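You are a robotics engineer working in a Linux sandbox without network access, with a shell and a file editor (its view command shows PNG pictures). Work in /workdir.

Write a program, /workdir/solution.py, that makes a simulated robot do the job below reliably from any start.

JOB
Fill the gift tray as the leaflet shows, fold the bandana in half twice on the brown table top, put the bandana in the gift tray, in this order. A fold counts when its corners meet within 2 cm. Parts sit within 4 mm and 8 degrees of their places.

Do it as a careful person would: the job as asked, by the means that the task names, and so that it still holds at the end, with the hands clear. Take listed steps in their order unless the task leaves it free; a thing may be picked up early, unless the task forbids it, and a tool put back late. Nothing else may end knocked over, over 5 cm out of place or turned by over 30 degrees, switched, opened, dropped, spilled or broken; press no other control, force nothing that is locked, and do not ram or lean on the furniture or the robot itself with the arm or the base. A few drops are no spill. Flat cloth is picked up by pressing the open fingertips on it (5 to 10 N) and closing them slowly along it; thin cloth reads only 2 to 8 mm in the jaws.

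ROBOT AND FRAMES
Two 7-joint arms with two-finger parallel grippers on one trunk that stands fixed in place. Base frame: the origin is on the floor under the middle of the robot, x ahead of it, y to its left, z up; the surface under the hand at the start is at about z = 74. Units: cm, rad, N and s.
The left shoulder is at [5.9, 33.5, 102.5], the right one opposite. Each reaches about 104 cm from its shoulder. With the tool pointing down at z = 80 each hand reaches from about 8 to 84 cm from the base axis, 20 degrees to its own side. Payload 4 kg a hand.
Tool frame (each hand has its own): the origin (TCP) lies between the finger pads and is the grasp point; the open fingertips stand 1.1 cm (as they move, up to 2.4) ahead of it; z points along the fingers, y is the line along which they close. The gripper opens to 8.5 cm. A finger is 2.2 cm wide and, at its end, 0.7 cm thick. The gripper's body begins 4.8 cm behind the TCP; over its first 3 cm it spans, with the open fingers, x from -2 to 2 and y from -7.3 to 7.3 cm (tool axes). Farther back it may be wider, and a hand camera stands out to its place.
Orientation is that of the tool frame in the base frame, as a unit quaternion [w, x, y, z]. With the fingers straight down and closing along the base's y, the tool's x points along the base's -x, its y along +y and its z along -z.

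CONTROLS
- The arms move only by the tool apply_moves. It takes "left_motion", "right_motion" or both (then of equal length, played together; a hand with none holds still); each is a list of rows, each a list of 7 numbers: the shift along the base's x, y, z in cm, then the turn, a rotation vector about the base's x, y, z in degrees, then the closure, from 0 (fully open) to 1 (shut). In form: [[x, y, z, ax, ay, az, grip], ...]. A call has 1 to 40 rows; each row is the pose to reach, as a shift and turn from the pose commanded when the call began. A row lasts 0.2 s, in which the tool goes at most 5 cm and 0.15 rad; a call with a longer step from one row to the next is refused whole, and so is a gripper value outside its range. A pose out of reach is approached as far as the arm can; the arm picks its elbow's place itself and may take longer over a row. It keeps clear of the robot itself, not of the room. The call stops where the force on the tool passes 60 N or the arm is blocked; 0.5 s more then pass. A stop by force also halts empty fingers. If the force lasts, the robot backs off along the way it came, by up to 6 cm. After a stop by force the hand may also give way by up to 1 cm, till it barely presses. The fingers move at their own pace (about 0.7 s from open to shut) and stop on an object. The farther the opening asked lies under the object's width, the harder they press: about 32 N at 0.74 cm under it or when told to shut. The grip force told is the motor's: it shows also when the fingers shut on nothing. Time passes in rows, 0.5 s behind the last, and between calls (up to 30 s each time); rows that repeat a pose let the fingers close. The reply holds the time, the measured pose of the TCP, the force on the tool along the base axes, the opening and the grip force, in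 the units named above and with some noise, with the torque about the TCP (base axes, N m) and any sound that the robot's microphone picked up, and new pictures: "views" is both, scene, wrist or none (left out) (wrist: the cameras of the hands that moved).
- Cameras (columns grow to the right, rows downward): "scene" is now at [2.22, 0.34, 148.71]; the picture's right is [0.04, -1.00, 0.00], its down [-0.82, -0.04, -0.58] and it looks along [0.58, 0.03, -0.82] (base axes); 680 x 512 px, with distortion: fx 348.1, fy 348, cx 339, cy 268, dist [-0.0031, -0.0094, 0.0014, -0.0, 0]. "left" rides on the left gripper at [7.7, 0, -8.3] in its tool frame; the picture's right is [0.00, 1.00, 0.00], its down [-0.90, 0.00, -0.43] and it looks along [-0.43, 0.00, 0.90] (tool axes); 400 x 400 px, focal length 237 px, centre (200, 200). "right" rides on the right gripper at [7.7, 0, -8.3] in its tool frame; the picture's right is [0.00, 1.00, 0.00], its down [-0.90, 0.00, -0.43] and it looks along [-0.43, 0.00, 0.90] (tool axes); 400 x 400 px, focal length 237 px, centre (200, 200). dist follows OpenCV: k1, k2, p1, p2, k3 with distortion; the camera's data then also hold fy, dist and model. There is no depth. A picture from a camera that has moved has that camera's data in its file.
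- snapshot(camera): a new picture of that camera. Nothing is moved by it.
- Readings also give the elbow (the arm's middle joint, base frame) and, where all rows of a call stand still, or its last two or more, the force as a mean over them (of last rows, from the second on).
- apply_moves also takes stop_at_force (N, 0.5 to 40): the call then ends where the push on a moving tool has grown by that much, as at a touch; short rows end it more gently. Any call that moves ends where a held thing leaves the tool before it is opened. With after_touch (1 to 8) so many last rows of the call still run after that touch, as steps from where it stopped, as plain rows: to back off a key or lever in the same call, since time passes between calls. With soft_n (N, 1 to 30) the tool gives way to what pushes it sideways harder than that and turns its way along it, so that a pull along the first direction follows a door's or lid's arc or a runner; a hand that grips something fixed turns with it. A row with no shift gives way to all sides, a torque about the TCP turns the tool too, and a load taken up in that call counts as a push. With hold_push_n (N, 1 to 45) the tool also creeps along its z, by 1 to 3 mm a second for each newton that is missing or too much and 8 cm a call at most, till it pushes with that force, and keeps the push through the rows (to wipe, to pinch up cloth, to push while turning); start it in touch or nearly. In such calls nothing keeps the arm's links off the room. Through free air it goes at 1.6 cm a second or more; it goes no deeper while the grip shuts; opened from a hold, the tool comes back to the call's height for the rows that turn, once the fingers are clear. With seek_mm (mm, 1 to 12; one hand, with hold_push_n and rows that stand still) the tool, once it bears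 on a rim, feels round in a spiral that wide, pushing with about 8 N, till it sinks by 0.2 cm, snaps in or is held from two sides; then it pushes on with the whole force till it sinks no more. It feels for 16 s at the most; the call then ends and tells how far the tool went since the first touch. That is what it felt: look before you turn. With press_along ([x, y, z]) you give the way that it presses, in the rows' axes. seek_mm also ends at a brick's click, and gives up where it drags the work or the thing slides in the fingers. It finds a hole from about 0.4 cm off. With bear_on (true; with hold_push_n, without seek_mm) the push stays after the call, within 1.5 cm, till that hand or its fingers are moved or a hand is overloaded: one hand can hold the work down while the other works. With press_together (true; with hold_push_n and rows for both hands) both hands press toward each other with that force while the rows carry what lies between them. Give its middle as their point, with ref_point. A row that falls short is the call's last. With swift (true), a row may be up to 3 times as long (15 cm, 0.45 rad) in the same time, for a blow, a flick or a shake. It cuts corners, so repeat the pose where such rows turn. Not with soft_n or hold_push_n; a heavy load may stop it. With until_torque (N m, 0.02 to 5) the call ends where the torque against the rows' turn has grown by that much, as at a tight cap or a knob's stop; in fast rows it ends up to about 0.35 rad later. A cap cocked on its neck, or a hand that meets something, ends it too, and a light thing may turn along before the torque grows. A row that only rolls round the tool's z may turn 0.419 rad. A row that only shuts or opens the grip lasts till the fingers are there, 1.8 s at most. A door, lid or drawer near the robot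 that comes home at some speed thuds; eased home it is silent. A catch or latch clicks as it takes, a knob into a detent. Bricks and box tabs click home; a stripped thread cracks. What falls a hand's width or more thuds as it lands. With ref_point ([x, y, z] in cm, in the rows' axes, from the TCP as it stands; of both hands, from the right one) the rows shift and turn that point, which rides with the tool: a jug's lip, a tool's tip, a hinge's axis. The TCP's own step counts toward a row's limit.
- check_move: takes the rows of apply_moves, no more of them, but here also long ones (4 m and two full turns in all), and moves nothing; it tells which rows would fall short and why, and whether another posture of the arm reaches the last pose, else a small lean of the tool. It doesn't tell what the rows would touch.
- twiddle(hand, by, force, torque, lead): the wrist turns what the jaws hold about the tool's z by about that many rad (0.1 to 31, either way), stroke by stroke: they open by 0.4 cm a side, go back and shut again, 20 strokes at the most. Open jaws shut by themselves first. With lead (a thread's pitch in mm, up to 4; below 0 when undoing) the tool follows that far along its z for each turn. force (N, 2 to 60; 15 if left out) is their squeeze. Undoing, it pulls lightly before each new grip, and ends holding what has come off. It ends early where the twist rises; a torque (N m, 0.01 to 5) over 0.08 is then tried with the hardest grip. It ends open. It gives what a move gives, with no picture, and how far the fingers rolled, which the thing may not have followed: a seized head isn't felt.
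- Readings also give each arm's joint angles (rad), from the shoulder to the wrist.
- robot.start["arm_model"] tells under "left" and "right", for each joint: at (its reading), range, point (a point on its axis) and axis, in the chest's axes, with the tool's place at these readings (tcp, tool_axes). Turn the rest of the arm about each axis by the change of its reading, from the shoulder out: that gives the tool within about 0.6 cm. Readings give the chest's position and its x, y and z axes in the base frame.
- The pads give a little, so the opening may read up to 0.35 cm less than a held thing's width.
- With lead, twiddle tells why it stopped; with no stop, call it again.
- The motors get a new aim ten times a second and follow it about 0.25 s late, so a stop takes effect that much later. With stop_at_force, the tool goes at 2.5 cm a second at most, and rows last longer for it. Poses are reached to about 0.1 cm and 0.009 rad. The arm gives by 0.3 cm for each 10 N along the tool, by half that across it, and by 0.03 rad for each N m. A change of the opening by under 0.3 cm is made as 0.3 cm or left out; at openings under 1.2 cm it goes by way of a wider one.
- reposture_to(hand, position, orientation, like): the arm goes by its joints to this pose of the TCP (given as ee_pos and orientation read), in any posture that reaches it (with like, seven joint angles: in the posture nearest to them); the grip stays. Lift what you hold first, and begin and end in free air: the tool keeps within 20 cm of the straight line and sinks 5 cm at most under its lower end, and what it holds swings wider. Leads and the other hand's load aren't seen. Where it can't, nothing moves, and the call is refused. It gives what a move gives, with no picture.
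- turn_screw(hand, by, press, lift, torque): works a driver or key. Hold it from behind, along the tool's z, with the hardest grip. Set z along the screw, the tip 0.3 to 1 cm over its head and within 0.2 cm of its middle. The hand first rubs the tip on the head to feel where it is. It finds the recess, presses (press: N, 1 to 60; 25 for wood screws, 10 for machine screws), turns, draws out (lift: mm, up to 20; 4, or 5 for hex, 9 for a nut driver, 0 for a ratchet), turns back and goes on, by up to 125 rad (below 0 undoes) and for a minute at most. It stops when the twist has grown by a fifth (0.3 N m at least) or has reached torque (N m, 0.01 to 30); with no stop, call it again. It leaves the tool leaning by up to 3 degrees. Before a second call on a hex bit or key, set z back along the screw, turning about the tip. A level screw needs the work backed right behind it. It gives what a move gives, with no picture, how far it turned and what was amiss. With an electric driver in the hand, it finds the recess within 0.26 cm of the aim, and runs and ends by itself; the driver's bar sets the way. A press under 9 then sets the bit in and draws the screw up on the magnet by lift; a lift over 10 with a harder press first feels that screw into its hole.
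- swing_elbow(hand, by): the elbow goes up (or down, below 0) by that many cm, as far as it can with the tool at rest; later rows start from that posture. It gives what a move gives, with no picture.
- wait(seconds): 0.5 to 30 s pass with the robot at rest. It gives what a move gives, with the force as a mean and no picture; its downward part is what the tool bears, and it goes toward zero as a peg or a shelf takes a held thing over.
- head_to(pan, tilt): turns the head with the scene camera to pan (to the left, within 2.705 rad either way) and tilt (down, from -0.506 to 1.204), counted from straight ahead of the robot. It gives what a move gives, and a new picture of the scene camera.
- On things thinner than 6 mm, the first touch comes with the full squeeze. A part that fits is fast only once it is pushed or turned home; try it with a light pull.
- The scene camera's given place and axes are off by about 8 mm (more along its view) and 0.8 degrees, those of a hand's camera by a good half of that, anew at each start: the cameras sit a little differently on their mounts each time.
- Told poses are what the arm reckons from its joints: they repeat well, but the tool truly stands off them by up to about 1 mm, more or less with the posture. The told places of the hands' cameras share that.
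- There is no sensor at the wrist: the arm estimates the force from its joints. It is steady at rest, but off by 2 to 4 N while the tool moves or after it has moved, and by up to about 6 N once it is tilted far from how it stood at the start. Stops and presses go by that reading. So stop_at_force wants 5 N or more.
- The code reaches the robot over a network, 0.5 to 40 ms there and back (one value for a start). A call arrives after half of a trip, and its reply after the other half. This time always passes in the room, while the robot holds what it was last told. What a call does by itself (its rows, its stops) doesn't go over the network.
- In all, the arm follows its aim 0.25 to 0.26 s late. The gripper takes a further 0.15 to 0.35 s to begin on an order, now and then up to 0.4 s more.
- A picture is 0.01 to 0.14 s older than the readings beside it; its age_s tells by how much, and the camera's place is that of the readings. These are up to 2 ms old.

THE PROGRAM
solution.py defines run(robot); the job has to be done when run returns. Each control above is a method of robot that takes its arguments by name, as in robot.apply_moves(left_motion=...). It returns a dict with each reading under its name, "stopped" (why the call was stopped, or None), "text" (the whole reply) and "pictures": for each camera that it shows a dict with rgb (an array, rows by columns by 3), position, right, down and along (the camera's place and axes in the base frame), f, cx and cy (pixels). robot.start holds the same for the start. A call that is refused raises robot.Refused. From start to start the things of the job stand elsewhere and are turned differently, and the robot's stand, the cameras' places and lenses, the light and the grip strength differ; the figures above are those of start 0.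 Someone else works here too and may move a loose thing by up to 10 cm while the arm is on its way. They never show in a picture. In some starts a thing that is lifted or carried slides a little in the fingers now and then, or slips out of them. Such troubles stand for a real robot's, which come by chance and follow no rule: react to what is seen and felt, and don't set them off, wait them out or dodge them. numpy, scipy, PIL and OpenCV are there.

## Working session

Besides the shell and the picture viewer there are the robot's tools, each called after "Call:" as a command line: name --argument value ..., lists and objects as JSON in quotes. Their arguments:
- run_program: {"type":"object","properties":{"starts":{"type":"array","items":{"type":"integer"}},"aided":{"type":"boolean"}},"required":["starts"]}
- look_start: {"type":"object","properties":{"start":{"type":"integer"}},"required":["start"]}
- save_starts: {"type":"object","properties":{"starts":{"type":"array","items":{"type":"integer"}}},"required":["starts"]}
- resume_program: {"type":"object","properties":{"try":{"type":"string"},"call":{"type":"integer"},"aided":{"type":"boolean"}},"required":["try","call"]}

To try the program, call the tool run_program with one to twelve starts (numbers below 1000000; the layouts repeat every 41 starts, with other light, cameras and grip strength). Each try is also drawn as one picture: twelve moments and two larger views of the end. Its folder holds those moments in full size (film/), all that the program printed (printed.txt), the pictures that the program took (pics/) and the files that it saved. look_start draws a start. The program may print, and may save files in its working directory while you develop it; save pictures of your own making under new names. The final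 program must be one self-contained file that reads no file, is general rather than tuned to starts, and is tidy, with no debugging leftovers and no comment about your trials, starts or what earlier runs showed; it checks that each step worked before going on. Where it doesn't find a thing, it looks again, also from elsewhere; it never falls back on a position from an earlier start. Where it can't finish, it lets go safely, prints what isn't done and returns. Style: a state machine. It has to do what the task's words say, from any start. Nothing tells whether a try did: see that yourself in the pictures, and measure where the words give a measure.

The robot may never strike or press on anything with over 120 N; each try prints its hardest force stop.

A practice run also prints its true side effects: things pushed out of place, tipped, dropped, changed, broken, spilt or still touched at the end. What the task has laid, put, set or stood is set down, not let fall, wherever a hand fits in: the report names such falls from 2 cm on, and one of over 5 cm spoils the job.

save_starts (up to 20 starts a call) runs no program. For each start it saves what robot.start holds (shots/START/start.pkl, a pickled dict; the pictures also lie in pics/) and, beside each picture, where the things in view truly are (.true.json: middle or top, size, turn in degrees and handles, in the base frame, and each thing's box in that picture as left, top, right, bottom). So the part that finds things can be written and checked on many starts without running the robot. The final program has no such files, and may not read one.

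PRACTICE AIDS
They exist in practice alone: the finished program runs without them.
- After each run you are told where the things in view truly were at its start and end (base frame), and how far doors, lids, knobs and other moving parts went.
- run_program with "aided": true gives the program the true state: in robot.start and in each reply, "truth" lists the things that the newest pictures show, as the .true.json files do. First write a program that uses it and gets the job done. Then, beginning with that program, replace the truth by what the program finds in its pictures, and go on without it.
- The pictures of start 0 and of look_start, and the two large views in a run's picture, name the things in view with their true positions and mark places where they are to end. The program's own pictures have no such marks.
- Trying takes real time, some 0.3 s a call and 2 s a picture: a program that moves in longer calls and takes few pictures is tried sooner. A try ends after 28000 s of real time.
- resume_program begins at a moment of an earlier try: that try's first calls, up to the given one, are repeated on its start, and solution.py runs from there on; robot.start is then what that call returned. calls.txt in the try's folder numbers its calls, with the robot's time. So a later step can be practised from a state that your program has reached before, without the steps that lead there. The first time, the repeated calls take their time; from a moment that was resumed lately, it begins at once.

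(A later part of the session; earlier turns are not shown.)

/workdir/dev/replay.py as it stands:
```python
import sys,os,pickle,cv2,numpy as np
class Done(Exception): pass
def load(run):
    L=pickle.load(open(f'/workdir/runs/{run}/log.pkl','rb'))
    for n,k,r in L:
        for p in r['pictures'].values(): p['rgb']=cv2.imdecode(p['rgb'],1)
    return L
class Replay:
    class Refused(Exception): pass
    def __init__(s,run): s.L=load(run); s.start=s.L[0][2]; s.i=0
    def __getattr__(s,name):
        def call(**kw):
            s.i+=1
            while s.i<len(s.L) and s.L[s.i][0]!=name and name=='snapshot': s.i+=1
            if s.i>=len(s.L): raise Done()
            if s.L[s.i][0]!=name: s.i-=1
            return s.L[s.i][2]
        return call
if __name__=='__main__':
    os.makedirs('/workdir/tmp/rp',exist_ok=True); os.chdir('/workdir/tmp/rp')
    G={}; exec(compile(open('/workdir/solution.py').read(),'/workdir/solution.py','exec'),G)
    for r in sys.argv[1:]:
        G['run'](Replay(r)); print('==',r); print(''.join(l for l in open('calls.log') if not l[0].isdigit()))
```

```bash
cd /workdir; cat src/a_geom.py src/b_things.py; cat dev/wrap.py
```

```text
import collections
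import functools
import heapq
import itertools

import cv2
import numpy as np
from scipy import ndimage
from scipy.spatial.transform import Rotation

# ---------------------------------------------------------------- geometry

UP = np.array([0., 0., 1.])
norm = np.linalg.norm


def vec(*values):
    return np.array(values, float)


def unit(v):
    return np.asarray(v, float) / max(norm(v), 1e-9)


def at_height(p, z):
    return vec(p[0], p[1], z)


def at_level(points, z):
    return np.c_[points[:, :2], np.full(len(points), z)]


def level(v):
    return unit(at_height(v, 0))


def heading(v):
    return np.degrees(np.arctan2(v[1], v[0]))


def towards(degrees):
    return vec(np.cos(np.radians(degrees)), np.sin(np.radians(degrees)), 0)


def turn(rotation_vector):
    """The rotation matrix of a rotation vector in degrees."""
    return cv2.Rodrigues(np.radians(np.asarray(rotation_vector, float)))[0]


def turn_of(matrix):
    return Rotation.from_matrix(matrix).as_rotvec(degrees=True)


def angle_between(a, b):
    return np.degrees(np.arccos(np.clip(unit(a) @ unit(b), -1, 1)))


def nearest_turn(angle, reference, period=360):
    return angle + period * round((reference - angle) / period)


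class Frame:
    """A rigid placement: frame(points) maps points out of it, a @ b chains two."""

    def __init__(self, p=(0, 0, 0), R=np.eye(3)):
        self.p, self.R = np.array(p, float), np.array(R, float)

    def __call__(self, points):
        return np.asarray(points, float) @ self.R.T + self.p

    def __matmul__(self, other):
        return Frame(self(other.p), self.R @ other.R)

    @property
    def inv(self):
        return Frame(-self.R.T @ self.p, self.R.T)

    def shifted(self, by):
        return Frame(self.p + by, self.R)

    def turned(self, rotation_vector):
        """Turned about its own origin, by a vector in the outer axes."""
        return Frame(self.p, turn(rotation_vector) @ self.R)


def frame(x=0., y=0., z=0., yaw=0.):
    return Frame((x, y, z), turn((0, 0, yaw)))


class Solid:
    """An upright box or cylinder in the frame of the thing that it belongs to."""

    def __init__(self, x, y, size, z0, z1, colour=None, bore=0.):
        self.round, self.bore = np.isscalar(size), bore
        sx, sy = (size, size) if self.round else size
        self.mid, self.half = vec(x, y, (z0 + z1) / 2), vec(sx, sy, z1 - z0) / 2
        self.colour = colour

    def distance(self, points):
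        """How far the points lie outside; below zero inside."""
        q = np.abs(points - self.mid)
        if self.round:
            q = np.stack([np.hypot(q[..., 0], q[..., 1]), q[..., 2]], -1) - self.half[1:]
        else:
            q = q - self.half
        return norm(np.maximum(q, 0), axis=-1) + np.minimum(q.max(-1), 0)

    def hides(self, points, eye, grow=0.):
        """Whether the solid lies between each point and the eye."""
        o, d, half = points - self.mid, eye - points, self.half + grow
        d = np.where(np.abs(d) < 1e-9, 1e-9, d)
        a, b = (-half - o) / d, (half - o) / d
        enter, leave = np.minimum(a, b).max(1), np.maximum(a, b).min(1)
        if self.round:
            dd, od = (d[:, :2] ** 2).sum(1), (o * d)[:, :2].sum(1)
            root = np.sqrt(np.maximum(od ** 2 - dd * ((o[:, :2] ** 2).sum(1) - half[0] ** 2), 0))
            enter, leave = np.maximum(enter, (-od - root) / dd), np.minimum(leave, (root - od) / dd)
        return np.minimum(leave, 1) > np.maximum(enter, 0)

    def grown(self, by):
        size = 2 * (self.half[0] if self.round else self.half[:2]) + 2 * by
        return Solid(*self.mid[:2], size, self.mid[2] - 1.1 * self.half[2], self.mid[2] + 1.1 * self.half[2], self.colour, self.bore - 2 * by)

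    def skin(self, step):
        """Points on the surface, and the outward area vector that each stands for."""
        def spread(half):
            n = max(2, int(round(2 * half / step)))
            return ((np.arange(n) + .5) / n * 2 - 1) * half, 2 * half / n
        rows = []
        for axis in [2] if self.round else range(3):
            i, j = (axis + 1) % 3, (axis + 2) % 3
            (us, du), (vs, dv) = spread(self.half[i]), spread(self.half[j])
            for u, v, side in itertools.product(us, vs, (-1, 1)):
                if not self.round or self.bore / 2 <= np.hypot(u, v) < self.half[0]:
                    rows.append(np.r_[np.roll([side * self.half[axis], u, v], axis), np.roll([side * du * dv, 0, 0], axis)])
        if self.round:
            (arcs, du), (zs, dv) = spread(np.pi * self.half[0]), spread(self.half[2])
            for arc, z in itertools.product(arcs, zs):
                out = towards(np.degrees(arc / self.half[0]))
                rows.append(np.r_[out * self.half[0] + z * UP, out * du * dv])
        return np.array(rows)[:, :3] + self.mid, np.array(rows)[:, 3:]


def line(a, b, step=.3):
    """An edge as rows of point and direction."""
    a, b = vec(*a), vec(*b)
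    n = int(np.clip(norm(b - a) / step, 2, 24))
    margin = min(.25 / norm(b - a), .3)
    return np.c_[a + np.linspace(margin, 1 - margin, n)[:, None] * (b - a), np.tile(unit(b - a), (n, 1))]


def circle(x, y, z, diameter):
    a = np.linspace(0, 2 * np.pi, int(8 + 8 * diameter), endpoint=False)
    c, s = np.cos(a), np.sin(a)
    return np.c_[x + c * diameter / 2, y + s * diameter / 2, 0 * a + z, -s, c, 0 * a]


def rectangle(x, y, z, size):
    corners = [(x + i * size[0] / 2, y + j * size[1] / 2, z) for i, j in ((-1, -1), (1, -1), (1, 1), (-1, 1))]
    return np.vstack([line(corners[k - 1], corners[k]) for k in range(4)])


def box_edges(size, z0, z1):
    posts = [line((i * size[0] / 2, j * size[1] / 2, z0), (i * size[0] / 2, j * size[1] / 2, z1))
             for i in (-1, 1) for j in (-1, 1)]
    return np.vstack([rectangle(0, 0, z0, size), rectangle(0, 0, z1, size)] + posts)


# ---------------------------------------------------------------- the things (cm)

TABLE = 74.
TRAY_SIZE, TRAY_HEIGHT, TRAY_WALL = (21.8, 28.4), 3., .4
SLOT_Y, INSERT_Y, BED_Y = 6.93, 10.86, -3.9       # the divider, the insert and the bandana in the tray
INSERT_TOP, POCKET_DEPTH, WELL_DEPTH = 3.8, 1.6, 1.6
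POCKET_X = {'yellow': -8.2, 'green': -5.1, 'blue': -2., 'pink': 1.1}
WELL_X, PEG_X, PEG_TOP, RING_HEIGHT = 4.75, 8.39, 6.6, 1.5
CLOTH_SIDE, DOT_PITCH = 33., 2.82


class Thing:
    """A rigid thing: its shape and its looks.

    solids are its body, looks the coloured shapes by which it is found, edges the lines by which it is
    measured, spins the turns about its upright axis that leave it as it was, and rests the ways it may lie
    other than upright."""

    def __init__(self, name, solids, edges, spins=(0,), looks=None, grain=.45, rests=()):
        self.name, self.solids, self.edges, self.spins = name, solids, np.vstack(edges), spins
        self.looks, self.grain, self.rests = looks or solids, grain, [Frame(), *rests]
        self.radius = norm(solids[0].mid[:2]) + norm(solids[0].half[:2])
        self.points = np.vstack([solid.skin(.7)[0] for solid in solids] + [self.edges[::2, :3]])

    def distance(self, points, pose):
        local = pose.inv(points)
        return np.min([solid.distance(local) for solid in self.solids], 0)


def lying(rotation_vector, height):
    return Frame(height * UP, turn(rotation_vector))


def make_things():
    """Each thing stands on the origin of its own frame."""
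    (width, length), any_spin = TRAY_SIZE, range(0, 360, 15)
    walls = [Solid(side * (width - TRAY_WALL) / 2, 0, (TRAY_WALL, length), 0, TRAY_HEIGHT) for side in (-1, 1)]
    walls += [Solid(0, side * (length - TRAY_WALL) / 2, (width, TRAY_WALL), 0, TRAY_HEIGHT) for side in (-1, 1)]
    ribs = [(i * 10.25, SLOT_Y + j * .85) for i in (-1, 1) for j in (-1, 1)]
    things = [
        Thing('tray', walls + [Solid(0, 0, TRAY_SIZE, 0, TRAY_WALL)] + [Solid(x, y, (.5, .4), 0, TRAY_HEIGHT) for x, y in ribs],
              [box_edges((21.86, 28.4), 0, TRAY_HEIGHT)],
              looks=[Solid(0, 0, TRAY_SIZE, 0, TRAY_HEIGHT, 'pale')], grain=2.),
        Thing('divider', [Solid(0, 0, (20.9, 1.2), 0, 3.6, 'gold')], [box_edges((20.9, 1.22), 0, 3.56)], (0, 180), grain=.8,
              rests=[lying((90, 0, 0), .6), lying((0, 7.2, 0), 1.3), lying((0, 0, 0), TRAY_HEIGHT - TRAY_WALL)]),
        Thing('insert', [Solid(0, 0, (20, 5.6), 0, INSERT_TOP, 'red'), Solid(PEG_X, 0, 1.5, INSERT_TOP, PEG_TOP, 'red')],
              [box_edges((20, 5.56), 0, INSERT_TOP), circle(WELL_X, 0, INSERT_TOP, 3.3), circle(PEG_X, 0, PEG_TOP, 1.5)]
              + [rectangle(x, 0, INSERT_TOP, (2.48, 1.67)) for x in POCKET_X.values()]
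              + [circle(x, -1.85, INSERT_TOP, 1.2) for x in POCKET_X.values()], grain=1.),
        Thing('pot', [Solid(0, 0, 3.2, 0, 3.3)], [circle(0, 0, 0, 3.15), circle(0, 0, 3.2, 3.22)], any_spin,
              looks=[Solid(0, 0, 3.2, 2.2, 3.2, 'pale')], rests=[lying((90, 0, 0), 1.6)]),
        Thing('leaflet', [Solid(0, 0, (42, .4), 0, 29.7)], [line((-21, 0, 0), (21, 0, 0))])]
    for colour in POCKET_X:
        body, cap = Solid(0, 0, (2.4, 1.6), 0, 3.5, {'yellow': 'gold', 'pink': 'red'}.get(colour, colour)), Solid(0, 0, 1.3, 3.5, 5, 'gold')
        things.append(Thing(colour, [body, cap], [box_edges((2.37, 1.53), 0, 3.43), circle(0, 0, 4.93, 1.3)], (0, 180),
                            rests=[lying((90, 0, 0), .8), lying((0, 90, 0), 1.2)]))
    for name, looks in (('gold ring', Solid(0, 0, 2.6, .4, RING_HEIGHT, 'gold', 1.5)), ('silver ring', Solid(0, 0, 2.7, 1.4, 1.45, 'pale', 1.8))):
        things.append(Thing(name, [Solid(0, 0, 2.6, 0, RING_HEIGHT)], [circle(0, 0, 1.46, 2.61), circle(0, 0, 1.46, 1.93)],
                            any_spin, looks=[looks], grain=.3, rests=[lying((90, 0, 0), 1.3)]))
    return {thing.name: thing for thing in things}


# ---- development only
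import pickle, time, traceback, sys
np.set_printoptions(precision=2, suppress=True, linewidth=200)
NM={'gift tray':'tray','divider bar':'divider','velvet insert':'insert','hand cream pot':'pot','gold scarf ring':'gold ring','silver scarf ring':'silver ring','leaflet':'leaflet','bandana':'bandana',**{c+' miniature':c for c in POCKET_X}}
class Logged:
    def __init__(s, robot):
        s.r=robot; s.log=[]; s.truth={}; s.start=robot.start; s.Refused=robot.Refused; s.n=0; s.f=open('calls.log','w'); s.keep('start',{},robot.start); s.t0=time.time()
    def keep(s,name,kw,rep):
        for t in rep.get('truth',[]):
            if 'top' not in t: s.truth[NM.get(t['name'],t['name'])]=t
        r=dict(rep); r['pictures']={k:{**p,'rgb':cv2.imencode('.png',np.asarray(p['rgb']))[1]} for k,p in rep.get('pictures',{}).items()}
        s.log.append((name,kw,r))
    def __getattr__(s,name):
        def call(**kw):
            rep=getattr(s.r,name)(**kw); s.keep(name,kw,rep); s.n+=1
            line=f"{s.n} {name[:5]} t{rep.get('time_s',0):.1f} r{time.time()-s.t0:.0f} "+' '.join(f'{k}={v}' for k,v in kw.items() if 'motion' not in k)
            for h in HANDS:
                if h+'_motion' in kw and h+'_ee_pos' in rep: line+=f" {h[0]}[{len(kw[h+'_motion'])}] {np.array(rep[h+'_ee_pos'])} F{rep[h+'_force']} w{rep[h+'_gripper_width']} g{rep[h+'_grasp_force']} q{np.round(rep[h+'_joint angles'],1)[[2,5,6]]}"
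            if name=='reposture_to': line=line[:30]+str(np.array(rep[kw['hand']+'_joint angles']))
            s.f.write(line+' '+str(rep.get('stopped') or '')[:90]+'\n'); s.f.flush()
            return rep
        return call
class Tee:
    def __init__(s,f): s.f=f; s.o=sys.stdout
    def write(s,t): s.f.write(t)
    def flush(s): s.f.flush()
def compare(scene,truth):
    for t,p in scene.placed.items():
        if t.name in truth and t.name!='leaflet':
            u=truth[t.name]; per=360/len(t.spins)
            print('  err',t.name,(p.p[:2]-u['centre'][:2]),round((heading(p.R[:,0])-u['yaw']+per/2)%per-per/2,1) if per>20 else '')
def audit():
    T=LOG.truth
    try:
        fr=lambda n: frame(*T[n]['centre'],T[n]['yaw']); out=[]
        for n in PARTS:
            s=SEATS[n]; H={'divider':1.8,'insert':3.3,'pot':1.6,'gold ring':.7,'silver ring':.7}.get(n,2.5)
            host=frame(*T[s.host]['centre'][:2],TABLE+(.4 if s.host=='insert' else 0),T[s.host]['yaw']); e=(host@s.pose).inv(T[n]['centre'])-H*UP
            if norm(e)>.15 or n=='insert': out.append(n+' '+' '.join('%.2f'%x for x in e))
        c=np.array(T['bandana']['own_corners']); b=frame(*T['tray']['centre'][:2],TABLE,T['tray']['yaw']).inv(T['bandana']['centre'])
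        print('! END',*out,'| cloth %.1f'%norm(c[:,None]-c[None],axis=2).max(),'at',fm(b[:2]-(0,BED_Y)),'top',T['bandana']['top_z'],'real %d'%(time.time()-LOG.t0))
    except KeyError: pass
_run=globals().get('run')
def run(robot):
    global LOG
    LOG=Logged(robot); out=sys.stdout; sys.stdout=Tee(LOG.f); end='ok'
    try: (globals().get('exp') or _run)(LOG)
    except Exception: end=traceback.format_exc().strip().split('\n')[-1][-200:]; traceback.print_exc(file=sys.stdout)
    finally:
        audit()
        sys.stdout=out; pickle.dump(LOG.log,open('log.pkl','wb')); LOG.f.close()
        print(end[:100]); print('\n'.join(l for l in open('calls.log').read().split('\n') if l.startswith('!'))[-1500:])
P=dict(lag=2,s1=0,s2=0,seq=False,sw=1,wr=6.5,wait=6,n=9,g1=0,g2=0,l2=1,hs=(90,),turns=(0,),tilts=(15,30),sides=(-1,),ls=((0,25),(-10,35),(-20,45)),turns2=True,k2=0,w1=4,d1=0,t1=30,w2=6.5,d2=-.5,a2=3.6,b2=3.4,p2=dict(left=25,right=15),t2=30,in3=5.5,p3=10,t3=8)
def fm(v): return ' '.join('%.1f'%x for x in v)
def probe(tag,crease=0):
    """truth of the bandana's corners: along the heading from them to the cloth's middle"""
    if 'truth' not in LOG.start and 'bandana' not in LOG.truth: return
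    LOG.snapshot(camera='scene' if tag=='hang' else 'right'); t=LOG.truth['bandana']; c=np.array(t['own_corners']); d=norm(c[:,None]-c[None],axis=2)
    order=np.argsort(c[:,2]); w=[[r for _,_,r in LOG.log if 'left_gripper_width' in r][-1][h+'_gripper_width'] for h in HANDS]
    if d.max()>20:
        pairs=sorted([(d[i,j],i,j) for i in range(4) for j in range(i)])[:2]
        print('!',tag,'pairs',*['%.1f(%s)'%(x,fm(c[i]-c[j])) for x,i,j in pairs],'top',t['top_z'],*[x for x in w if x<2])
    else: q=(c-c.mean(0))@frame(yaw=crease+180).R; print('!',tag,'%.1f'%d.max(),'al',fm(q[:,0]),'sd',fm(q[:,1]),*(['z',fm(q[:,2])] if np.ptp(q[:,2])>.6 else []),'top',t['top_z'],*[x for x in w if x<2])
def moved(crease=None):
    global BEFORE
    if 'truth' not in LOG.start and 'bandana' not in LOG.truth: return
    LOG.snapshot(camera='right'); c=np.array(LOG.truth['bandana']['own_corners'])
    if crease is None: BEFORE=c; return
    r=[r for _,_,r in LOG.log if 'left_gripper_width' in r][-1]; w,x,y,z=r['right_orientation']; R=Rotation.from_quat([x,y,z,w]).as_matrix(); d=towards(crease.take[3])
    a,b=(BEFORE-crease.take[:3])@d,(c-crease.take[:3])@d
    print('! pinch at',fm(a),'in',fm(np.abs(a)-np.abs(b)),'tilt %.2f'%np.degrees(R[:,2]@d),'w',*[r[h+'_gripper_width'] for h in crease.hands])
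```

```bash
cd /workdir; ls runs | tail -5; ls runs/085_start6 runs/085_start6/pics | head -40; grep -n '^!\|STATE\|seat \|sits' runs/085_start6/calls.log | tail -90; cat dev/snaps.py dev/off.py dev/e_cloth.py
```

```text
082_start3
083_start3
084_start3
085_start2
085_start6
runs/085_start6:
calls.log
calls.txt
film
film.png
log.pkl
pics
printed.txt
solution.py

runs/085_start6/pics:
000_left.json
000_left.png
000_right.json
000_right.png
000_scene.json
000_scene.png
005_scene.json
005_scene.png
006_scene.json
006_scene.png
008_right.json
008_right.png
011_right.json
011_right.png
013_right.json
013_right.png
016_right.json
016_right.png
018_right.json
018_right.png
022_right.json
022_right.png
025_right.json
025_right.png
032_right.json
032_right.png
038_right.json
038_right.png
051_right.json
92:STATE check_part divider 0
97:  sits divider [ 0.03 -0.12  0.  ] 0.2
98:STATE next_part divider 0
99:STATE take_part insert 0
109:STATE seat_part insert 0
118:  seat insert -0.01 [0.2, 2.0, -1.4]
121:STATE check_part insert 0
125:  sits insert [0.04 0.04 0.02] 0.1
126:STATE next_part insert 0
127:STATE take_part yellow 0
141:STATE seat_part yellow 0
153:  seat yellow 0.07 [-0.7, 0.2, 1.1]
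156:STATE check_part yellow 0
160:  sits yellow [-0.01 -0.01  0.  ] 1.2
161:STATE next_part yellow 0
162:STATE take_part green 0
172:STATE seat_part green 0
184:  seat green -0.04 [-0.3, 1.6, 1.4]
187:STATE check_part green 0
191:  sits green [0.07 0.03 0.  ] 1.8
192:STATE next_part green 0
193:STATE take_part blue 0
206:STATE seat_part blue 0
218:  seat blue -0.04 [0.1, 0.5, 1.1]
221:STATE check_part blue 0
225:  sits blue [-0.09  0.03  0.  ] 1.1
226:STATE next_part blue 0
227:STATE take_part pink 0
239:STATE seat_part pink 0
251:  seat pink -0.08 [0.8, -0.3, 1.2]
254:STATE check_part pink 0
258:  sits pink [ 0.05 -0.04 -0.  ] 3.1
259:STATE next_part pink 0
260:STATE take_part pot 0
270:STATE seat_part pot 0
282:  seat pot -0.08 [0.3, 1.1, 1.6]
285:STATE check_part pot 0
289:  sits pot [ 0.01 -0.01 -0.  ] 0.0
290:STATE next_part pot 0
291:STATE take_part gold ring 0
301:STATE seat_part gold ring 0
313:  seat gold ring -0.15 [-1.5, 0.8, 1.9]
316:STATE check_part gold ring 0
320:  sits gold ring [ 0.09  0.02 -0.  ] 0.0
321:STATE next_part gold ring 0
322:STATE take_part silver ring 0
332:STATE seat_part silver ring 0
344:  seat silver ring -0.17 [-0.3, -0.2, 0.9]
347:STATE check_part silver ring 0
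351:  sits silver ring [ 0.07 -0.02 -0.  ] 0.0
352:STATE next_part silver ring 0
353:STATE check_tray None 0
359:  sits divider [ 0.04 -0.09 -0.  ] 0.2
362:  sits insert [0.49 0.06 0.15] 0.3
365:  sits yellow [-0.06 -0.05  0.  ] 0.0
368:  sits green [ 0.03  0.05 -0.  ] 0.8
371:  sits blue [-0.1  0.  -0. ] 0.6
374:  sits pink [ 0.   -0.01 -0.  ] 0.7
377:  sits pot [-0.01  0.01 -0.  ] 0.0
380:  sits silver ring [ 0. -0. -0.] 0.0
381:STATE check_bandana None 0
387:! seen0 pairs 31.7(6.2 -31.1 -0.1) 32.6(32.1 5.4 0.2) top 76.0
388:STATE fold_once None 0
392:! crease 3.6 [-10.71   0.     1.  ] [ 10.71 -15.    -1.  ] [ 55.35  28.67 190.95] [ 54.   4. 180.]
401:! pinch at 16.5 16.3 -16.2 -16.6 in 1.8 1.6 3.1 1.4 tilt 0.18 w 0.2 0.2
406:! hang pairs 3.0(3.0 0.1 0.1) 10.0(10.0 0.4 0.2) top 92.2 0.2 0.15
409:! laid pairs 0.5(0.4 0.2 0.2) 2.1(2.1 -0.2 0.2) top 77.9 0.2 0.15
414:STATE check_bandana None 0
420:! seen1 pairs 0.4(0.3 0.2 0.2) 2.0(2.0 -0.4 0.2) top 77.3
421:STATE fold_again None 0
425:! crease 4.5 [ 4.58  0.   -1.  ] [-4.78 25.    1.  ] [ 60.18   3.64 268.6 ] [ 51.    8.  268.6]
434:! pinch at -15.9 17.2 17.6 -16.1 in 2.2 3.1 3.6 2.4 tilt -0.02 w 0.36 0.36
437:! mirror 1.0 0.93
442:! hang 2.9 al 1.0 -0.6 -1.6 1.2 sd 0.2 0.5 -0.6 -0.1 z 0.1 -0.3 -0.3 0.3 top 92.4 0.36 0.36
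445:! laid 1.4 al 0.2 -0.1 -0.4 0.2 sd 0.3 0.6 -0.8 -0.1 top 77.3 0.36 0.36
450:STATE check_bandana None 0
456:! seen2 1.5 al 0.2 -0.1 -0.4 0.3 sd 0.3 0.6 -0.8 -0.1 top 76.7
457:STATE stow_bandana None 0
460:! crease 1.5 [ 0  0 -1] [ 51.55  10.09 -87.77] [ 50.31 -40.4   -0.99]
468:! pinch at -11.4 -11.1 -10.7 -11.4 in -1.4 -1.4 -1.4 -1.3 tilt -19.86 w 1.12
474:! hang 3.4 al 0.7 -0.6 -1.2 1.1 sd -1.1 1.0 0.7 -0.7 z 1.0 -0.6 -1.1 0.7 top 97.3 0.68
477:! laid 1.6 al -0.6 0.0 0.5 0.0 sd -0.6 0.3 0.6 -0.3 top 78.3 0.68
480:STATE check_bandana None 1
486:! seen2 1.5 al -0.5 0.0 0.4 0.1 sd -0.6 0.4 0.6 -0.3 top 77.7
487:STATE smooth_bandana None 0
494:STATE check_bandana None 2
500:! seen2 1.6 al -0.5 0.2 0.6 -0.4 sd -0.5 0.3 0.6 -0.4 top 76.8 0.0
501:STATE smooth_bandana None 1
502:STATE finish None 0
505:! END insert 0.41 0.05 -0.00 | cloth 1.6 at -1.1 0.1 top 76.8 real 934
import sys,os; sys.path.insert(0,'/workdir/dev')
from replay import *
run=sys.argv[1]; L=load(run); cols=int(sys.argv[2]); sc=float(sys.argv[3]); ims=[]
a,b=(int(x) for x in sys.argv[4].split(':')) if len(sys.argv)>4 else (0,9999)
for i,(n,k,r) in enumerate(L):
    if n=='snapshot' and a<=i<b:
        for p in r['pictures'].values():
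            im=cv2.resize(p['rgb'][:,:,::-1],(int(400*sc),int(400*sc)),interpolation=cv2.INTER_AREA if sc<1 else cv2.INTER_CUBIC); cv2.putText(im,str(i),(5,15),0,.5,(255,255,255),1); ims.append(im)
while len(ims)%cols: ims.append(ims[0]*0)
cv2.imwrite('/workdir/tmp/m.png',np.vstack([np.hstack(ims[i:i+cols]) for i in range(0,len(ims),cols)]))
# offline harness: solution.py namespace + replay of a run's log
import sys,os; sys.path.insert(0,'/workdir/dev')
from replay import *
os.makedirs('/workdir/tmp/rp',exist_ok=True); os.chdir('/workdir/tmp/rp')
exec(compile(open('/workdir/solution.py').read(),'/workdir/solution.py','exec'),globals())
def begin(run):
    global LOG
    LOG=Logged(Replay(run)); setup(LOG)
import os,json,fcntl
def job():
    with open('/workdir/tmp/queue.txt','r+') as f:
        fcntl.flock(f,fcntl.LOCK_EX); L=f.read().strip().split('\n'); f.seek(0); f.truncate(); f.write('\n'.join(L[1:]))
    print('! job',L[0]); return L[0]
def setup(robot):
    if 'arm_model' not in robot.start: robot.start={**robot.start,'arm_model':pickle.load(open('/workdir/shots/0/start.pkl','rb'))['arm_model']}
    global body,scene,RB
    RB=robot; body=Body(robot); scene=Scene(body)
    for h in HANDS: body.asked[h]=0 if body.holds(h) else min(8.5,body.width(h))
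def state(s):
    global F
    st=pickle.load(open(f'/workdir/tmp/state_{s}.pkl','rb'))
    for n,(m,c,b) in st['cams'].items(): k=body.cameras[n]; k.mount,k.calibrated,k.brown=m,c,b
    scene.placed[scene.leaflet]=Frame(*st['leaflet']); t=st['truth']['gift tray']; scene.placed[scene.tray]=frame(*t['centre'][:2],TABLE,t['yaw'])
    scene.cloth_middle=at_height(np.mean(st['truth']['bandana']['own_corners'],0),TABLE); lp=scene.placed[scene.leaflet].p
    scene.table=cv2.convexHull(np.vstack([st['table'][:,0],lp[:2],(lp[0],scene.cloth_middle[1])]).astype(np.float32))
    for n in PARTS: h=scene.things[SEATS[n].host]; scene.placed[scene.things[n]]=scene.placed[h]@SEATS[n].pose; scene.hosts[scene.things[n]]=h
    if 'bandana' not in RB.truth: RB.truth['bandana']=st['truth']['bandana']
    F=Folder(body,scene)
def rep(step,layers):
    for k in range(4):
        if step(k): break
        print('! again')
    probe(step.__name__,F.leading)
def cloth(a=0,b=3):
    for step,layers in ((F.first_fold,2),(F.second_fold,4),(F.stow,4))[a:b]: rep(step,layers)
def exp(robot):
    setup(robot); exec(job(),globals())
def at(place,leading): F.place,F.leading=vec(*place,TABLE),leading
def only_pinch(**kw):
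    state(3); at((58,4),180); P.update(kw); F.lift_and_lay=F.let_go=lambda *a:1/0; F.second_fold(0)
def corners(): body.view('right'); return np.array(RB.truth['bandana']['own_corners'])
def cyc(push,n=8,w0=6,a=7.7,d=0,roll=0,pitch=0,back=6):
    c=corners(); S,T=(c[1]+c[2])/2,(c[0]+c[3])/2; f=level(T-S); e=np.cross(f,UP); m=at_height((S+T)/2,TABLE+.2)-e*a+f*d
    Y=nearest_turn(heading(f)-90,180,180); arm=body.arms['right']
    def st(w,p): return arm.braced(Stance.by_tips(m-UP*(.03*p-1.1*abs(np.sin(np.radians(pitch)))),Y,(f*roll+e*pitch),w),p)
    body.move('right',st(w0,0).but(by=1*UP)); body.send(dict(right=[st(w0,0),st(w0,push),st(w0,push)]),{}); F0=body.reading['right_force'][2]
    body.send(dict(right=[st(w,push) for w in np.linspace(w0,0,n+1)[1:]]+[st(0,push)]*2),{}); F1=body.reading['right_force'][2]; w=body.width('right'); c1=corners()
    body.send(dict(right=[st(w,push) for w in np.linspace(0,w0+.5,back+1)[1:]]+[st(w0+.5,push)]*2+[st(w0+.5,0).but(by=UP)]),{}); c2=corners()
    i=(c-c1)@f*np.sign((c-m)@f); j=(c-c2)@f*np.sign((c-m)@f)
    print('!',(push,n,w0,a,d),'F%.0f %.0f'%(F0,F1),w,'in',fm(i),'rest',fm(j))
def squeeze(s,spin=0):
    st={h:body.stance(h) for h in HANDS}; e=level(st['left'].p-st['right'].p)
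    body.go({h:[Stance(x.p-e*k*s/2,x.yaw+k*spin,x.lean,0)] for (h,x),k in zip(st.items(),(1,-1))},step=.4); probe('squeezed')
    st={h:body.stance(h) for h in HANDS}
    body.go({h:[x.but(opening=2.4,by=.5*UP)] for h,x in st.items()}); body.go({h:[x.but(opening=2.4,by=-4*x.tool.R[:,2]+k*4*UP) for k in (0,1)] for h,x in st.items()},step=2.5); scene.park('left'); probe('fold1')
def f2(b=2,**kw): state(3); at((58,4),180); body.can_go_together=lambda w:True; P.update(kw); cloth(1,b)
def close_test():
    state(3); out=[]
    for far,hd in (('left',270),('left',225),('left',180),('right',90),('right',135)):
        for gap,l0,l1 in ((11.3,15,15),(11.3,10,10),(11.3,5,5),(9,15,15),(9,10,10)):
            cr=Crease(body,{'left':(-gap/2,l0,1),'right':(gap/2,-l1,-1)},6,(55,2,84,hd,0),[],[]); W=cr.ways([cr.take],6)
            m={}
            for h,(s,) in W.items():
                t=body.tool(h); mid=body.stance(h).mix(s.but(by=12*level(s.p-cr.take[:3])),.5); rows=[mid,s.but(by=12*level(s.p-cr.take[:3])),s]
                m[h+'_motion']=[[*(x.p-t.p).tolist(),*turn_of(x.tool.R@t.R.T).tolist(),.3] for x in rows]
            r=RB.r.check_move(**m); print(hd,gap,l0,l1,{k:v for k,v in r.items() if k!='pictures'})
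def op(**kw):
    state(3); at((58,4),180); scene.park('left'); P.update(hs=(90,),sides=(-1,),ls=((0,15),)); P.update(kw); body.can_go_together=lambda w:True
    F.lift_and_lay=F.let_go=lambda *a:1/0; send=body.send
    def send2(rows,o):
        if rows.get('left') and rows['left'][-1].opening==0 and len(rows['left'])>8:
            r=send({h:w[:-2] for h,w in rows.items()},o); print('! F',*[body.reading[h+'_force'] for h in HANDS],*[body.reading[h+'_grasp_force'] for h in HANDS]); return r
        return send(rows,o)
    body.send=send2
    F.second_fold(0)
def seq(lift=0,tip=.2,wl=7,pl=0,go=False,nl=5,**kw):
    state(3); at((58,4),180); scene.park('left'); P.update(hs=(90,),sides=(-1,),ls=((0,15),)); P.update(kw); body.can_go_together=lambda w:True
    if not go: F.lift_and_lay=F.let_go=lambda *a:1/0
    pinch=F.pinch
    def pinch2(crease,closing,push,least):
        one=lambda h,o: Crease(body,{h:crease.hands[h]},o,crease.take,crease.lift,crease.lay)
        R,Lh=one('right',crease.opening),one('left',wl)
        pinch(R,closing,push,least); print('! top',RB.truth['bandana']['top_z'])
        if lift: body.go(R.ways([crease.take+(0,0,lift,0,0)]),step=1); moved(R)
        body.view('left'); t=crease.take+(0,0,tip,0,0); arm=body.arms['left']
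        body.go(Lh.ways([t+(0,0,.6,0,0)],wl),step=1.5); body.view('left')
        rows=[arm.braced(Lh.ways([t],w)['left'][0],pl) for w in [wl,wl,*np.linspace(wl,0,nl+1)[1:],0]]
        body.send({'left':rows+Lh.ways([t+(0,0,.3,0,0)])['left']*2},{}); moved(crease); body.view('left')
        return True
    F.pinch=pinch2; cloth(1,2)
def seq2(ps=(25,12),order=('left','right'),go=False,ws=None,**kw):
    state(3); at((58,4),180); scene.park('left'); P.update(hs=(90,),sides=(-1,),ls=((0,15),)); P.update(kw); body.can_go_together=lambda w:True
    if not go: F.lift_and_lay=F.let_go=lambda *a:1/0
    pinch=F.pinch
    def pinch2(crease,closing,push,least):
        for i,(h,p) in enumerate(zip(order,ps)):
            pinch(Crease(body,{h:crease.hands[h]},ws[i] if ws else crease.opening,crease.take,crease.lift,crease.lay),closing,p,least); body.view('left')
        return True
    F.pinch=pinch2; cloth(1,2)
def dr(F_,a,s,da,ds,w=0,hd=88.7):
    """press F_ at (a,s) from the corners' mean in the frame al=hd, drag by (da,ds)"""
    c=corners(); fr=frame(*c.mean(0)[:2],TABLE,hd); arm=body.arms['right']; p=fr((a,s,.55)); v=fr.R@(da,ds,0)
    Y=nearest_turn(hd-90,arm.bearing(p)+180,180)
    st=lambda q,f: arm.braced(Stance.by_tips(q,Y,(0,0),w),f)
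    scene.travel('right',st(p,0).but(by=2*UP),cruise=83)
    n=int(norm(v)/.35)+1
    body.send(dict(right=[st(p+.5*UP,0),st(p,F_),st(p,F_)]+[st(p+v*(k+1)/n,F_) for k in range(n)]+[st(p+v,F_),st(p+v,0).but(by=.5*UP),st(p+v,0).but(by=3*UP),st(p+v,0).but(by=6*UP)]),{})
    c1=corners(); d=(c1-c)@fr.R; q=(c1-c1.mean(0))@fr.R
    print('!',(F_,a,s,da,ds),'dal',fm(d[:,0]),'dsd',fm(d[:,1]),'-> %.1f'%norm(c1[:,None]-c1[None],axis=2).max())
def f1(s=3,b=1,**kw): state(s); body.can_go_together=lambda w:True; P.update(kw); cloth(0,b); F.outline(2)
def pat(inward,side=0,push=2,w=2.5,run=0):
    o=F.outline(4); line,(size,width)=o.halving(F.leading); arm=body.arms['right']
    p=line((size/2-inward,side,.9)); Y=nearest_turn(heading(line.R[:,0]),body.stance('right').yaw,90); s=Stance.by_tips(p,Y,(0,0),w)
    scene.travel('right',s.but(by=5*UP)); v=line.R[:,0]*run
    body.go({'right':[arm.braced(s,push),arm.braced(s,push).but(by=v),s.but(by=v+5*UP)]},step=1); probe('pat',F.leading)
```

```bash
cd /workdir; python dev/snaps.py 085_start6 4 0.9 190:300; sed -n 381,425p runs/085_start6/calls.log | cut -c1-260
```

```text
STATE check_bandana None 0
178 apply t307.6 r404  r[14] [ 44.28  15.36 115.43] F[-1.1, -0.3, -0.4] w3.67 g0.0 q[-0.2  1.4  0.6] 
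179 snaps t0.0 r405 camera=right 
  outline True 1039 [36.69 40.52 42.61 11.   74.64 15.23 68.6  48.14]
  sides [30.1  32.32 32.81 33.47] 1039.4156616269465
180 snaps t0.0 r406 camera=right 
! seen0 pairs 31.7(6.2 -31.1 -0.1) 32.6(32.1 5.4 0.2) top 76.0
STATE fold_once None 0
  dots 41 [ 0.31  0.1   0.27 -1.04] [32.52 31.78]
181 check t0.0 r408  
  check every row is in reach
! crease 3.6 [-10.71   0.     1.  ] [ 10.71 -15.    -1.  ] [ 55.35  28.67 190.95] [ 54.   4. 180.]
182 apply t313.4 r411  l[20] [ 26.01  68.01 100.  ] F[-0.2, -0.2, -1.3] w8.52 g0.0 q[0.8 1.2 0.3] r[20] [54.48 10.05 91.37] F[-0.6, 0.5, 0.8] w3.96 g0.0 q[ 0.2  1.2 -1.5] 
183 apply t317.1 r415  l[15] [53.34 39.13 81.36] F[-0.5, 1.5, 0.3] w4.0 g0.2 q[ 0.8  0.9 -1.1] r[15] [57.48 17.6  81.51] F[-0.4, -0.6, 0.2] w3.96 g0.1 q[ 0.3  1.2 -1.9] 
184 snaps t0.0 r416 camera=right 
  unmoved 2877 0.9168339744821588 0.05914218
185 apply t318.3 r417  l[3] [53.26 39.21 77.16] F[-0.7, 1.1, 1.2] w4.0 g0.1 q[ 0.7  0.8 -1. ] r[3] [57.54 17.51 77.46] F[0.2, -0.2, 0.7] w3.96 g0.1 q[ 0.3  1.1 -1.8] 
186 snaps t0.0 r417 camera=right 
187 apply t325.9 r437  l[17] [53.35 39.19 76.82] F[-2.0, 1.2, -2.7] w0.2 g36.2 q[ 0.7  0.8 -1. ] r[17] [57.47 17.57 76.99] F[-0.3, 0.8, -0.5] w0.2 g35.8 q[ 0.3  1.1 -1.8] 
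188 snaps t0.0 r438 camera=right 
! pinch at 16.5 16.3 -16.2 -16.6 in 1.8 1.6 3.1 1.4 tilt 0.18 w 0.2 0.2
189 apply t327.3 r443  l[4] [53.03 39.53 80.05] F[0.3, -3.6, -1.2] w0.2 g35.5 q[ 0.7  0.8 -1. ] r[4] [57.4  17.19 80.35] F[-2.4, 3.3, 0.2] w0.2 g35.9 q[ 0.3  1.  -1.8] 
  low [0.2, 0.2]
190 apply t333.1 r463  l[26] [74.19 15.11 92.68] F[0.0, -2.1, 0.4] w0.2 g36.1 q[ 0.8  1.2 -1.5] r[26] [74.17 -7.77 92.81] F[-0.7, 4.0, -0.6] w0.15 g35.1 q[ 0.3  1.1 -1.6] 
191 snaps t0.0 r466 camera=scene 
! hang pairs 3.0(3.0 0.1 0.1) 10.0(10.0 0.4 0.2) top 92.2 0.2 0.15
192 apply t337.3 r504  l[18] [52.88 15.18 77.2 ] F[0.2, -5.0, 1.0] w0.2 g36.0 q[ 0.1 -0.3 -1.2] r[18] [52.88 -7.9  77.44] F[-1.7, 6.3, 1.3] w0.15 g36.5 q[-0.4 -0.4 -1.3] 
193 snaps t0.0 r506 camera=right 
! laid pairs 0.5(0.4 0.2 0.2) 2.1(2.1 -0.2 0.2) top 77.9 0.2 0.15
194 apply t338.6 r515  l[1] [52.73 15.76 77.58] F[0.2, 0.4, -0.4] w2.4 g0.0 q[ 0.1 -0.3 -1.2] r[1] [52.89 -8.27 77.79] F[-0.8, 1.6, -0.8] w2.36 g0.0 q[-0.4 -0.4 -1.3] 
195 apply t341.1 r523  l[7] [51.96 15.27 89.53] F[-0.8, -0.1, -2.2] w2.4 g0.0 q[ 0.7  1.1 -1.5] r[7] [51.95 -7.93 89.63] F[-0.5, -0.2, -0.3] w2.36 g0.0 q[ 0.2  0.9 -1.6] 
196 apply t341.8 r524  l[1] [51.96 15.22 94.03] F[-1.0, 1.7, -2.2] w2.4 g0.0 q[ 0.8  1.2 -1.6] 
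197 repos t347.9 r534 hand=lef[-0.42  0.34  0.85  1.71 -0.27  1.22  0.3 ] 
STATE check_bandana None 0
198 apply t351.1 r540  r[13] [60.08  4.02 98.01] F[0.1, 0.7, 0.6] w2.36 g0.1 q[ 0.   1.6 -0.6] 
199 snaps t0.0 r541 camera=right 
  outline True 549 [ 51.59 -14.33  67.64 -14.13  69.05  19.39  52.38  20.09]
  sides [16.05 16.69 33.55 34.43] 549.0893617296499
200 snaps t0.0 r542 camera=right 
! seen1 pairs 0.4(0.3 0.2 0.2) 2.0(2.0 -0.4 0.2) top 77.3
STATE fold_again None 0
  dots 18 [-0.43  0.51 -0.35  0.5 ] [33.99 16.36]
201 check t0.0 r545  
  check every row is in reach
! crease 4.5 [ 4.58  0.   -1.  ] [-4.78 25.    1.  ] [ 60.18   3.64 268.6 ] [ 51.    8.  268.6]
```

View /workdir/tmp/m.png

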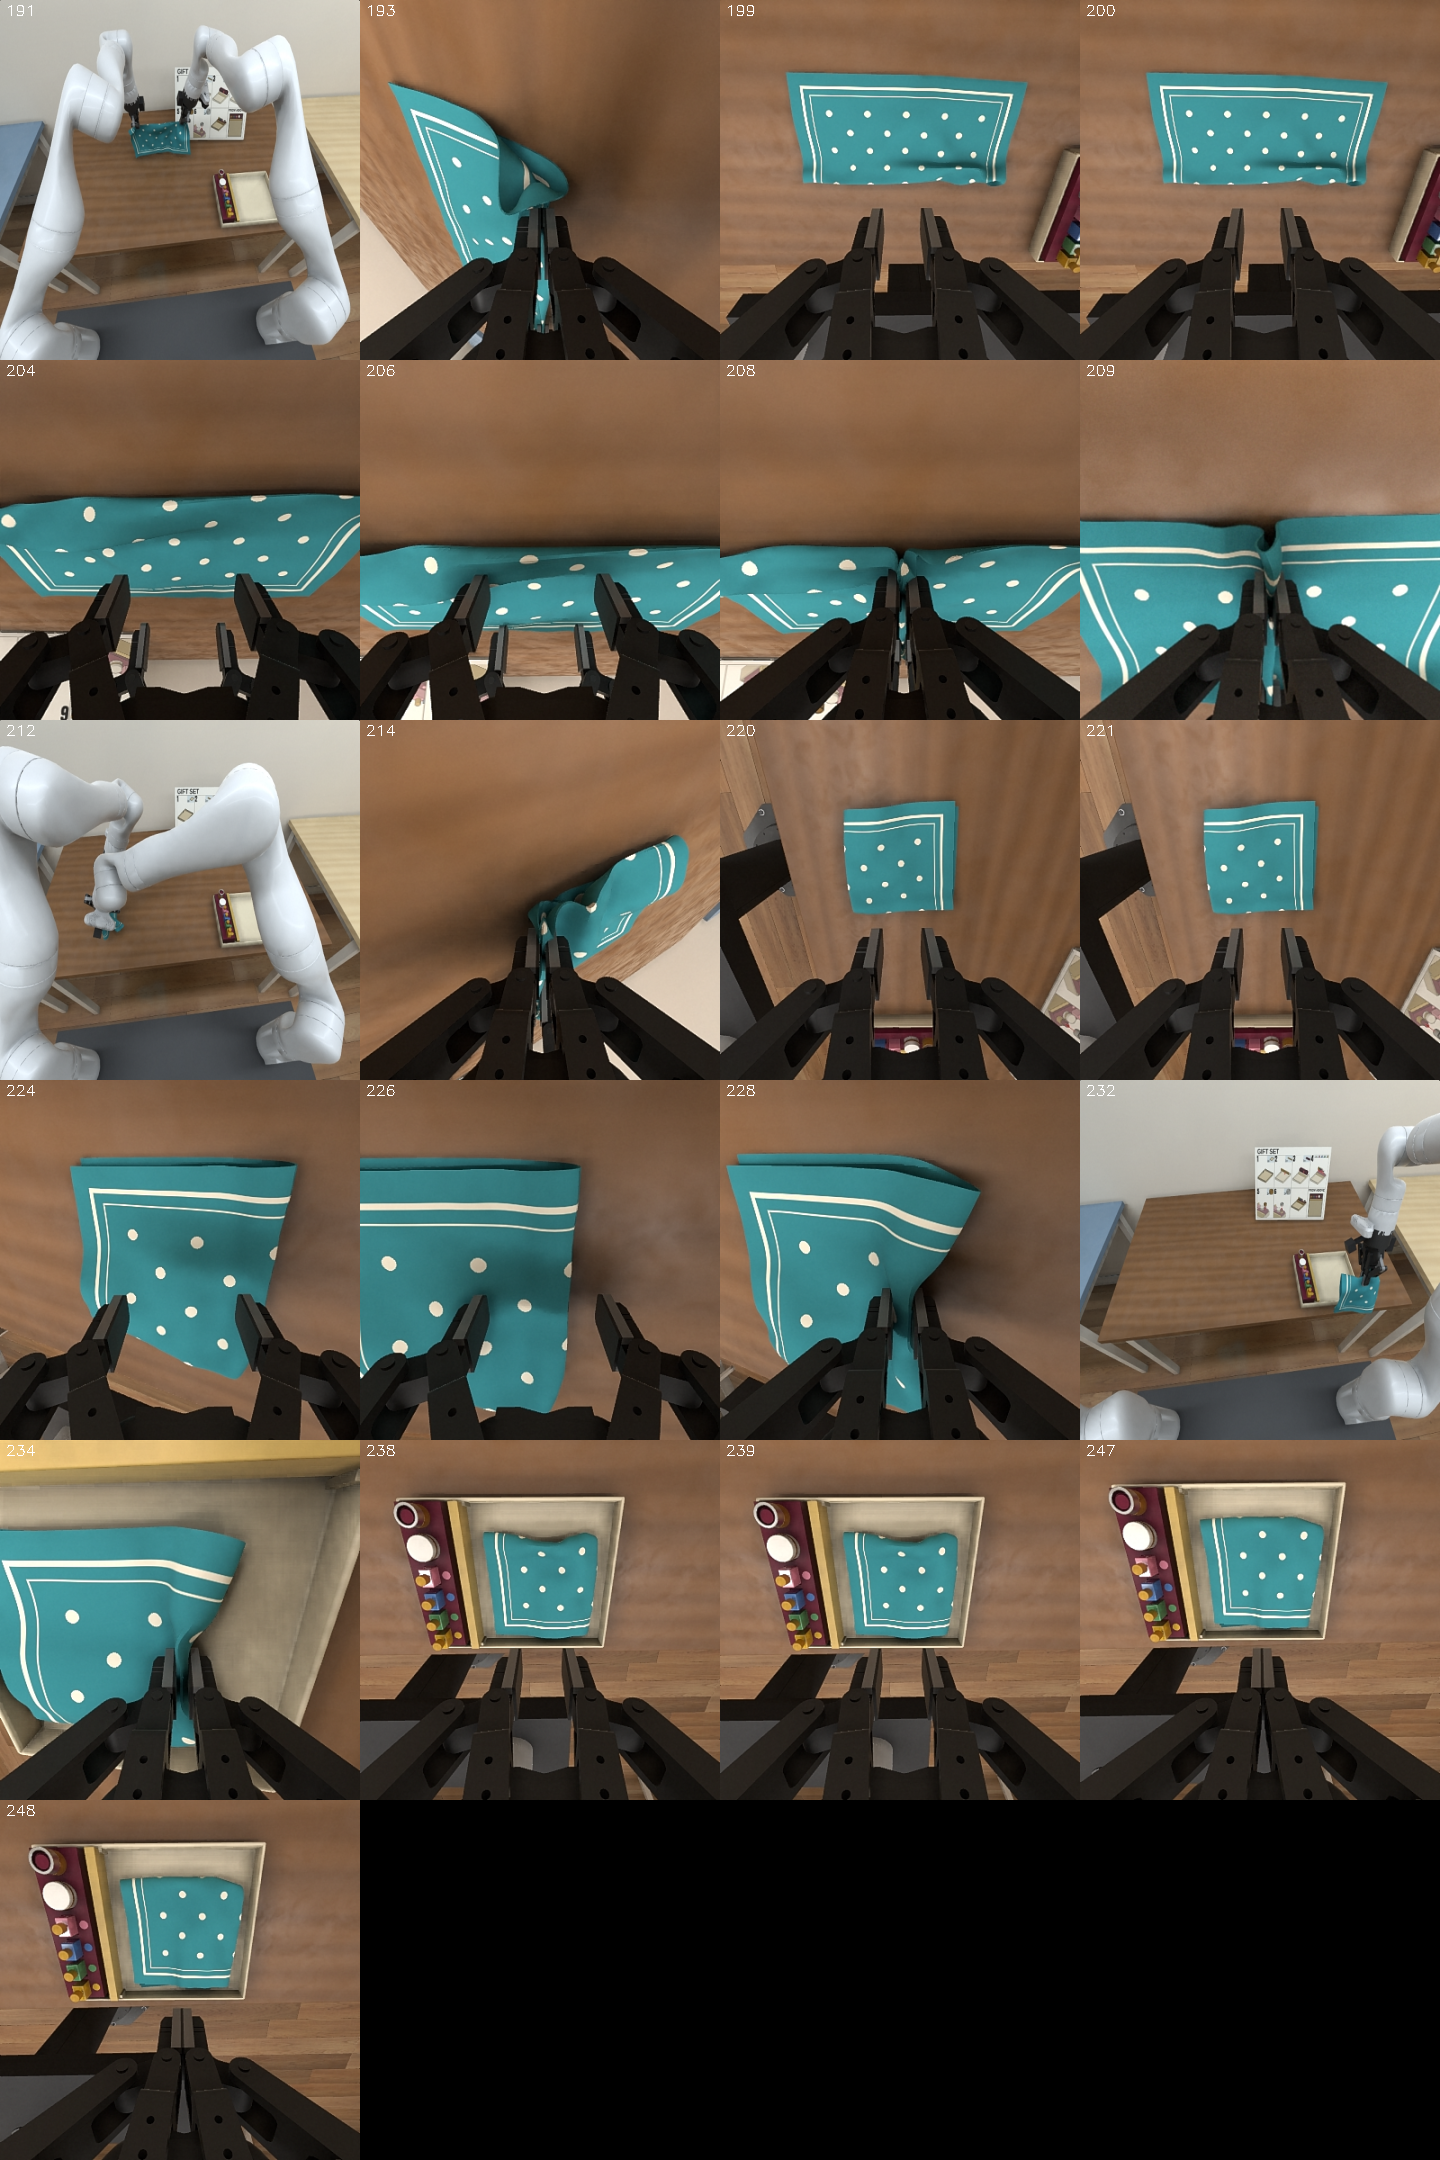

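```bash
cd /workdir; python dev/snaps.py 085_start6 4 1.2 179:190; grep -n 'host\|sits insert\|confirm insert\|STATE seat' runs/085_start6/calls.log | cut -c1-200
```

```text
57:STATE seat_part divider 0
61:  host 85 0.99 [0.05 0.02 0.01] [-0.01 -0.02  0.  ]
68:  host 86 1.0 [ 0.01 -0.    0.01] [-0.01 -0.02 -0.04]
83:  host 82 0.94 [-0.14  0.1  -0.  ] [ 0.   -0.01 -0.16]
103:  confirm insert 349 0.96 [-0.02 -0.01  0.02]
109:STATE seat_part insert 0
113:  host 32 1.0 [-0.04 -0.04  0.  ] [-0.    0.01  0.03]
124:  confirm insert 307 0.94 [0.04 0.04 0.02]
125:  sits insert [0.04 0.04 0.02] 0.1
141:STATE seat_part yellow 0
145:  host 211 0.94 [-0.02 -0.   -0.01] [ 0.   -0.01 -0.02]
149:  host 184 0.94 [-0.01 -0.02  0.  ] [ 0.01 -0.    0.06]
158:  confirm insert 205 0.96 [-0.01 -0.01 -0.  ]
172:STATE seat_part green 0
176:  host 192 1.0 [ 0.06 -0.03  0.03] [ 0.   -0.01  0.13]
180:  host 169 0.99 [-0.02  0.06  0.04] [-0.   -0.01 -0.36]
189:  confirm insert 195 1.0 [ 0.04 -0.02  0.  ]
206:STATE seat_part blue 0
210:  host 168 0.89 [0.04 0.   0.03] [ 0.   -0.02  0.03]
214:  host 147 0.86 [-0.03 -0.    0.02] [ 0.   -0.01 -0.08]
223:  confirm insert 184 0.91 [-0.01 -0.01 -0.  ]
239:STATE seat_part pink 0
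243:  host 139 0.91 [0.04 0.01 0.01] [ 0.   -0.01 -0.09]
247:  host 127 0.89 [-0.01 -0.02  0.01] [ 0.   -0.01  0.04]
256:  confirm insert 210 0.88 [0.11 0.02 0.  ]
270:STATE seat_part pot 0
274:  host 87 0.89 [0.01 0.02 0.  ] [ 0.    0.01 -0.29]
278:  host 79 0.89 [ 0.01  0.02 -0.  ] [ 0.    0.01 -0.04]
287:  confirm insert 115 0.92 [0.07 0.01 0.  ]
301:STATE seat_part gold ring 0
305:  host 101 0.95 [-0.01  0.03  0.  ] [-0.01 -0.02  0.29]
309:  host 81 0.93 [0.01 0.02 0.  ] [-0.   -0.01  0.1 ]
318:  confirm insert 146 0.99 [ 0.03 -0.05 -0.  ]
332:STATE seat_part silver ring 0
336:  host 99 0.97 [ 0.04  0.03 -0.  ] [-0.01 -0.02 -0.02]
340:  host 77 0.92 [ 0.01  0.01 -0.  ] [ 0.   -0.   -0.01]
349:  confirm insert 129 1.0 [ 0.08 -0.01 -0.  ]
361:  confirm insert 167 0.95 [ 0.01 -0.06 -0.  ]
362:  sits insert [0.49 0.06 0.15] 0.3
363:  confirm insert 155 0.94 [ 0.    0.01 -0.  ]
366:  confirm insert 155 0.93 [ 0.  0. -0.]
369:  confirm insert 156 0.93 [-0.  0. -0.]
372:  confirm insert 156 0.93 [ 0. -0. -0.]
375:  confirm insert 156 0.94 [ 0.  0. -0.]
378:  confirm insert 157 0.95 [ 0. -0. -0.]
```

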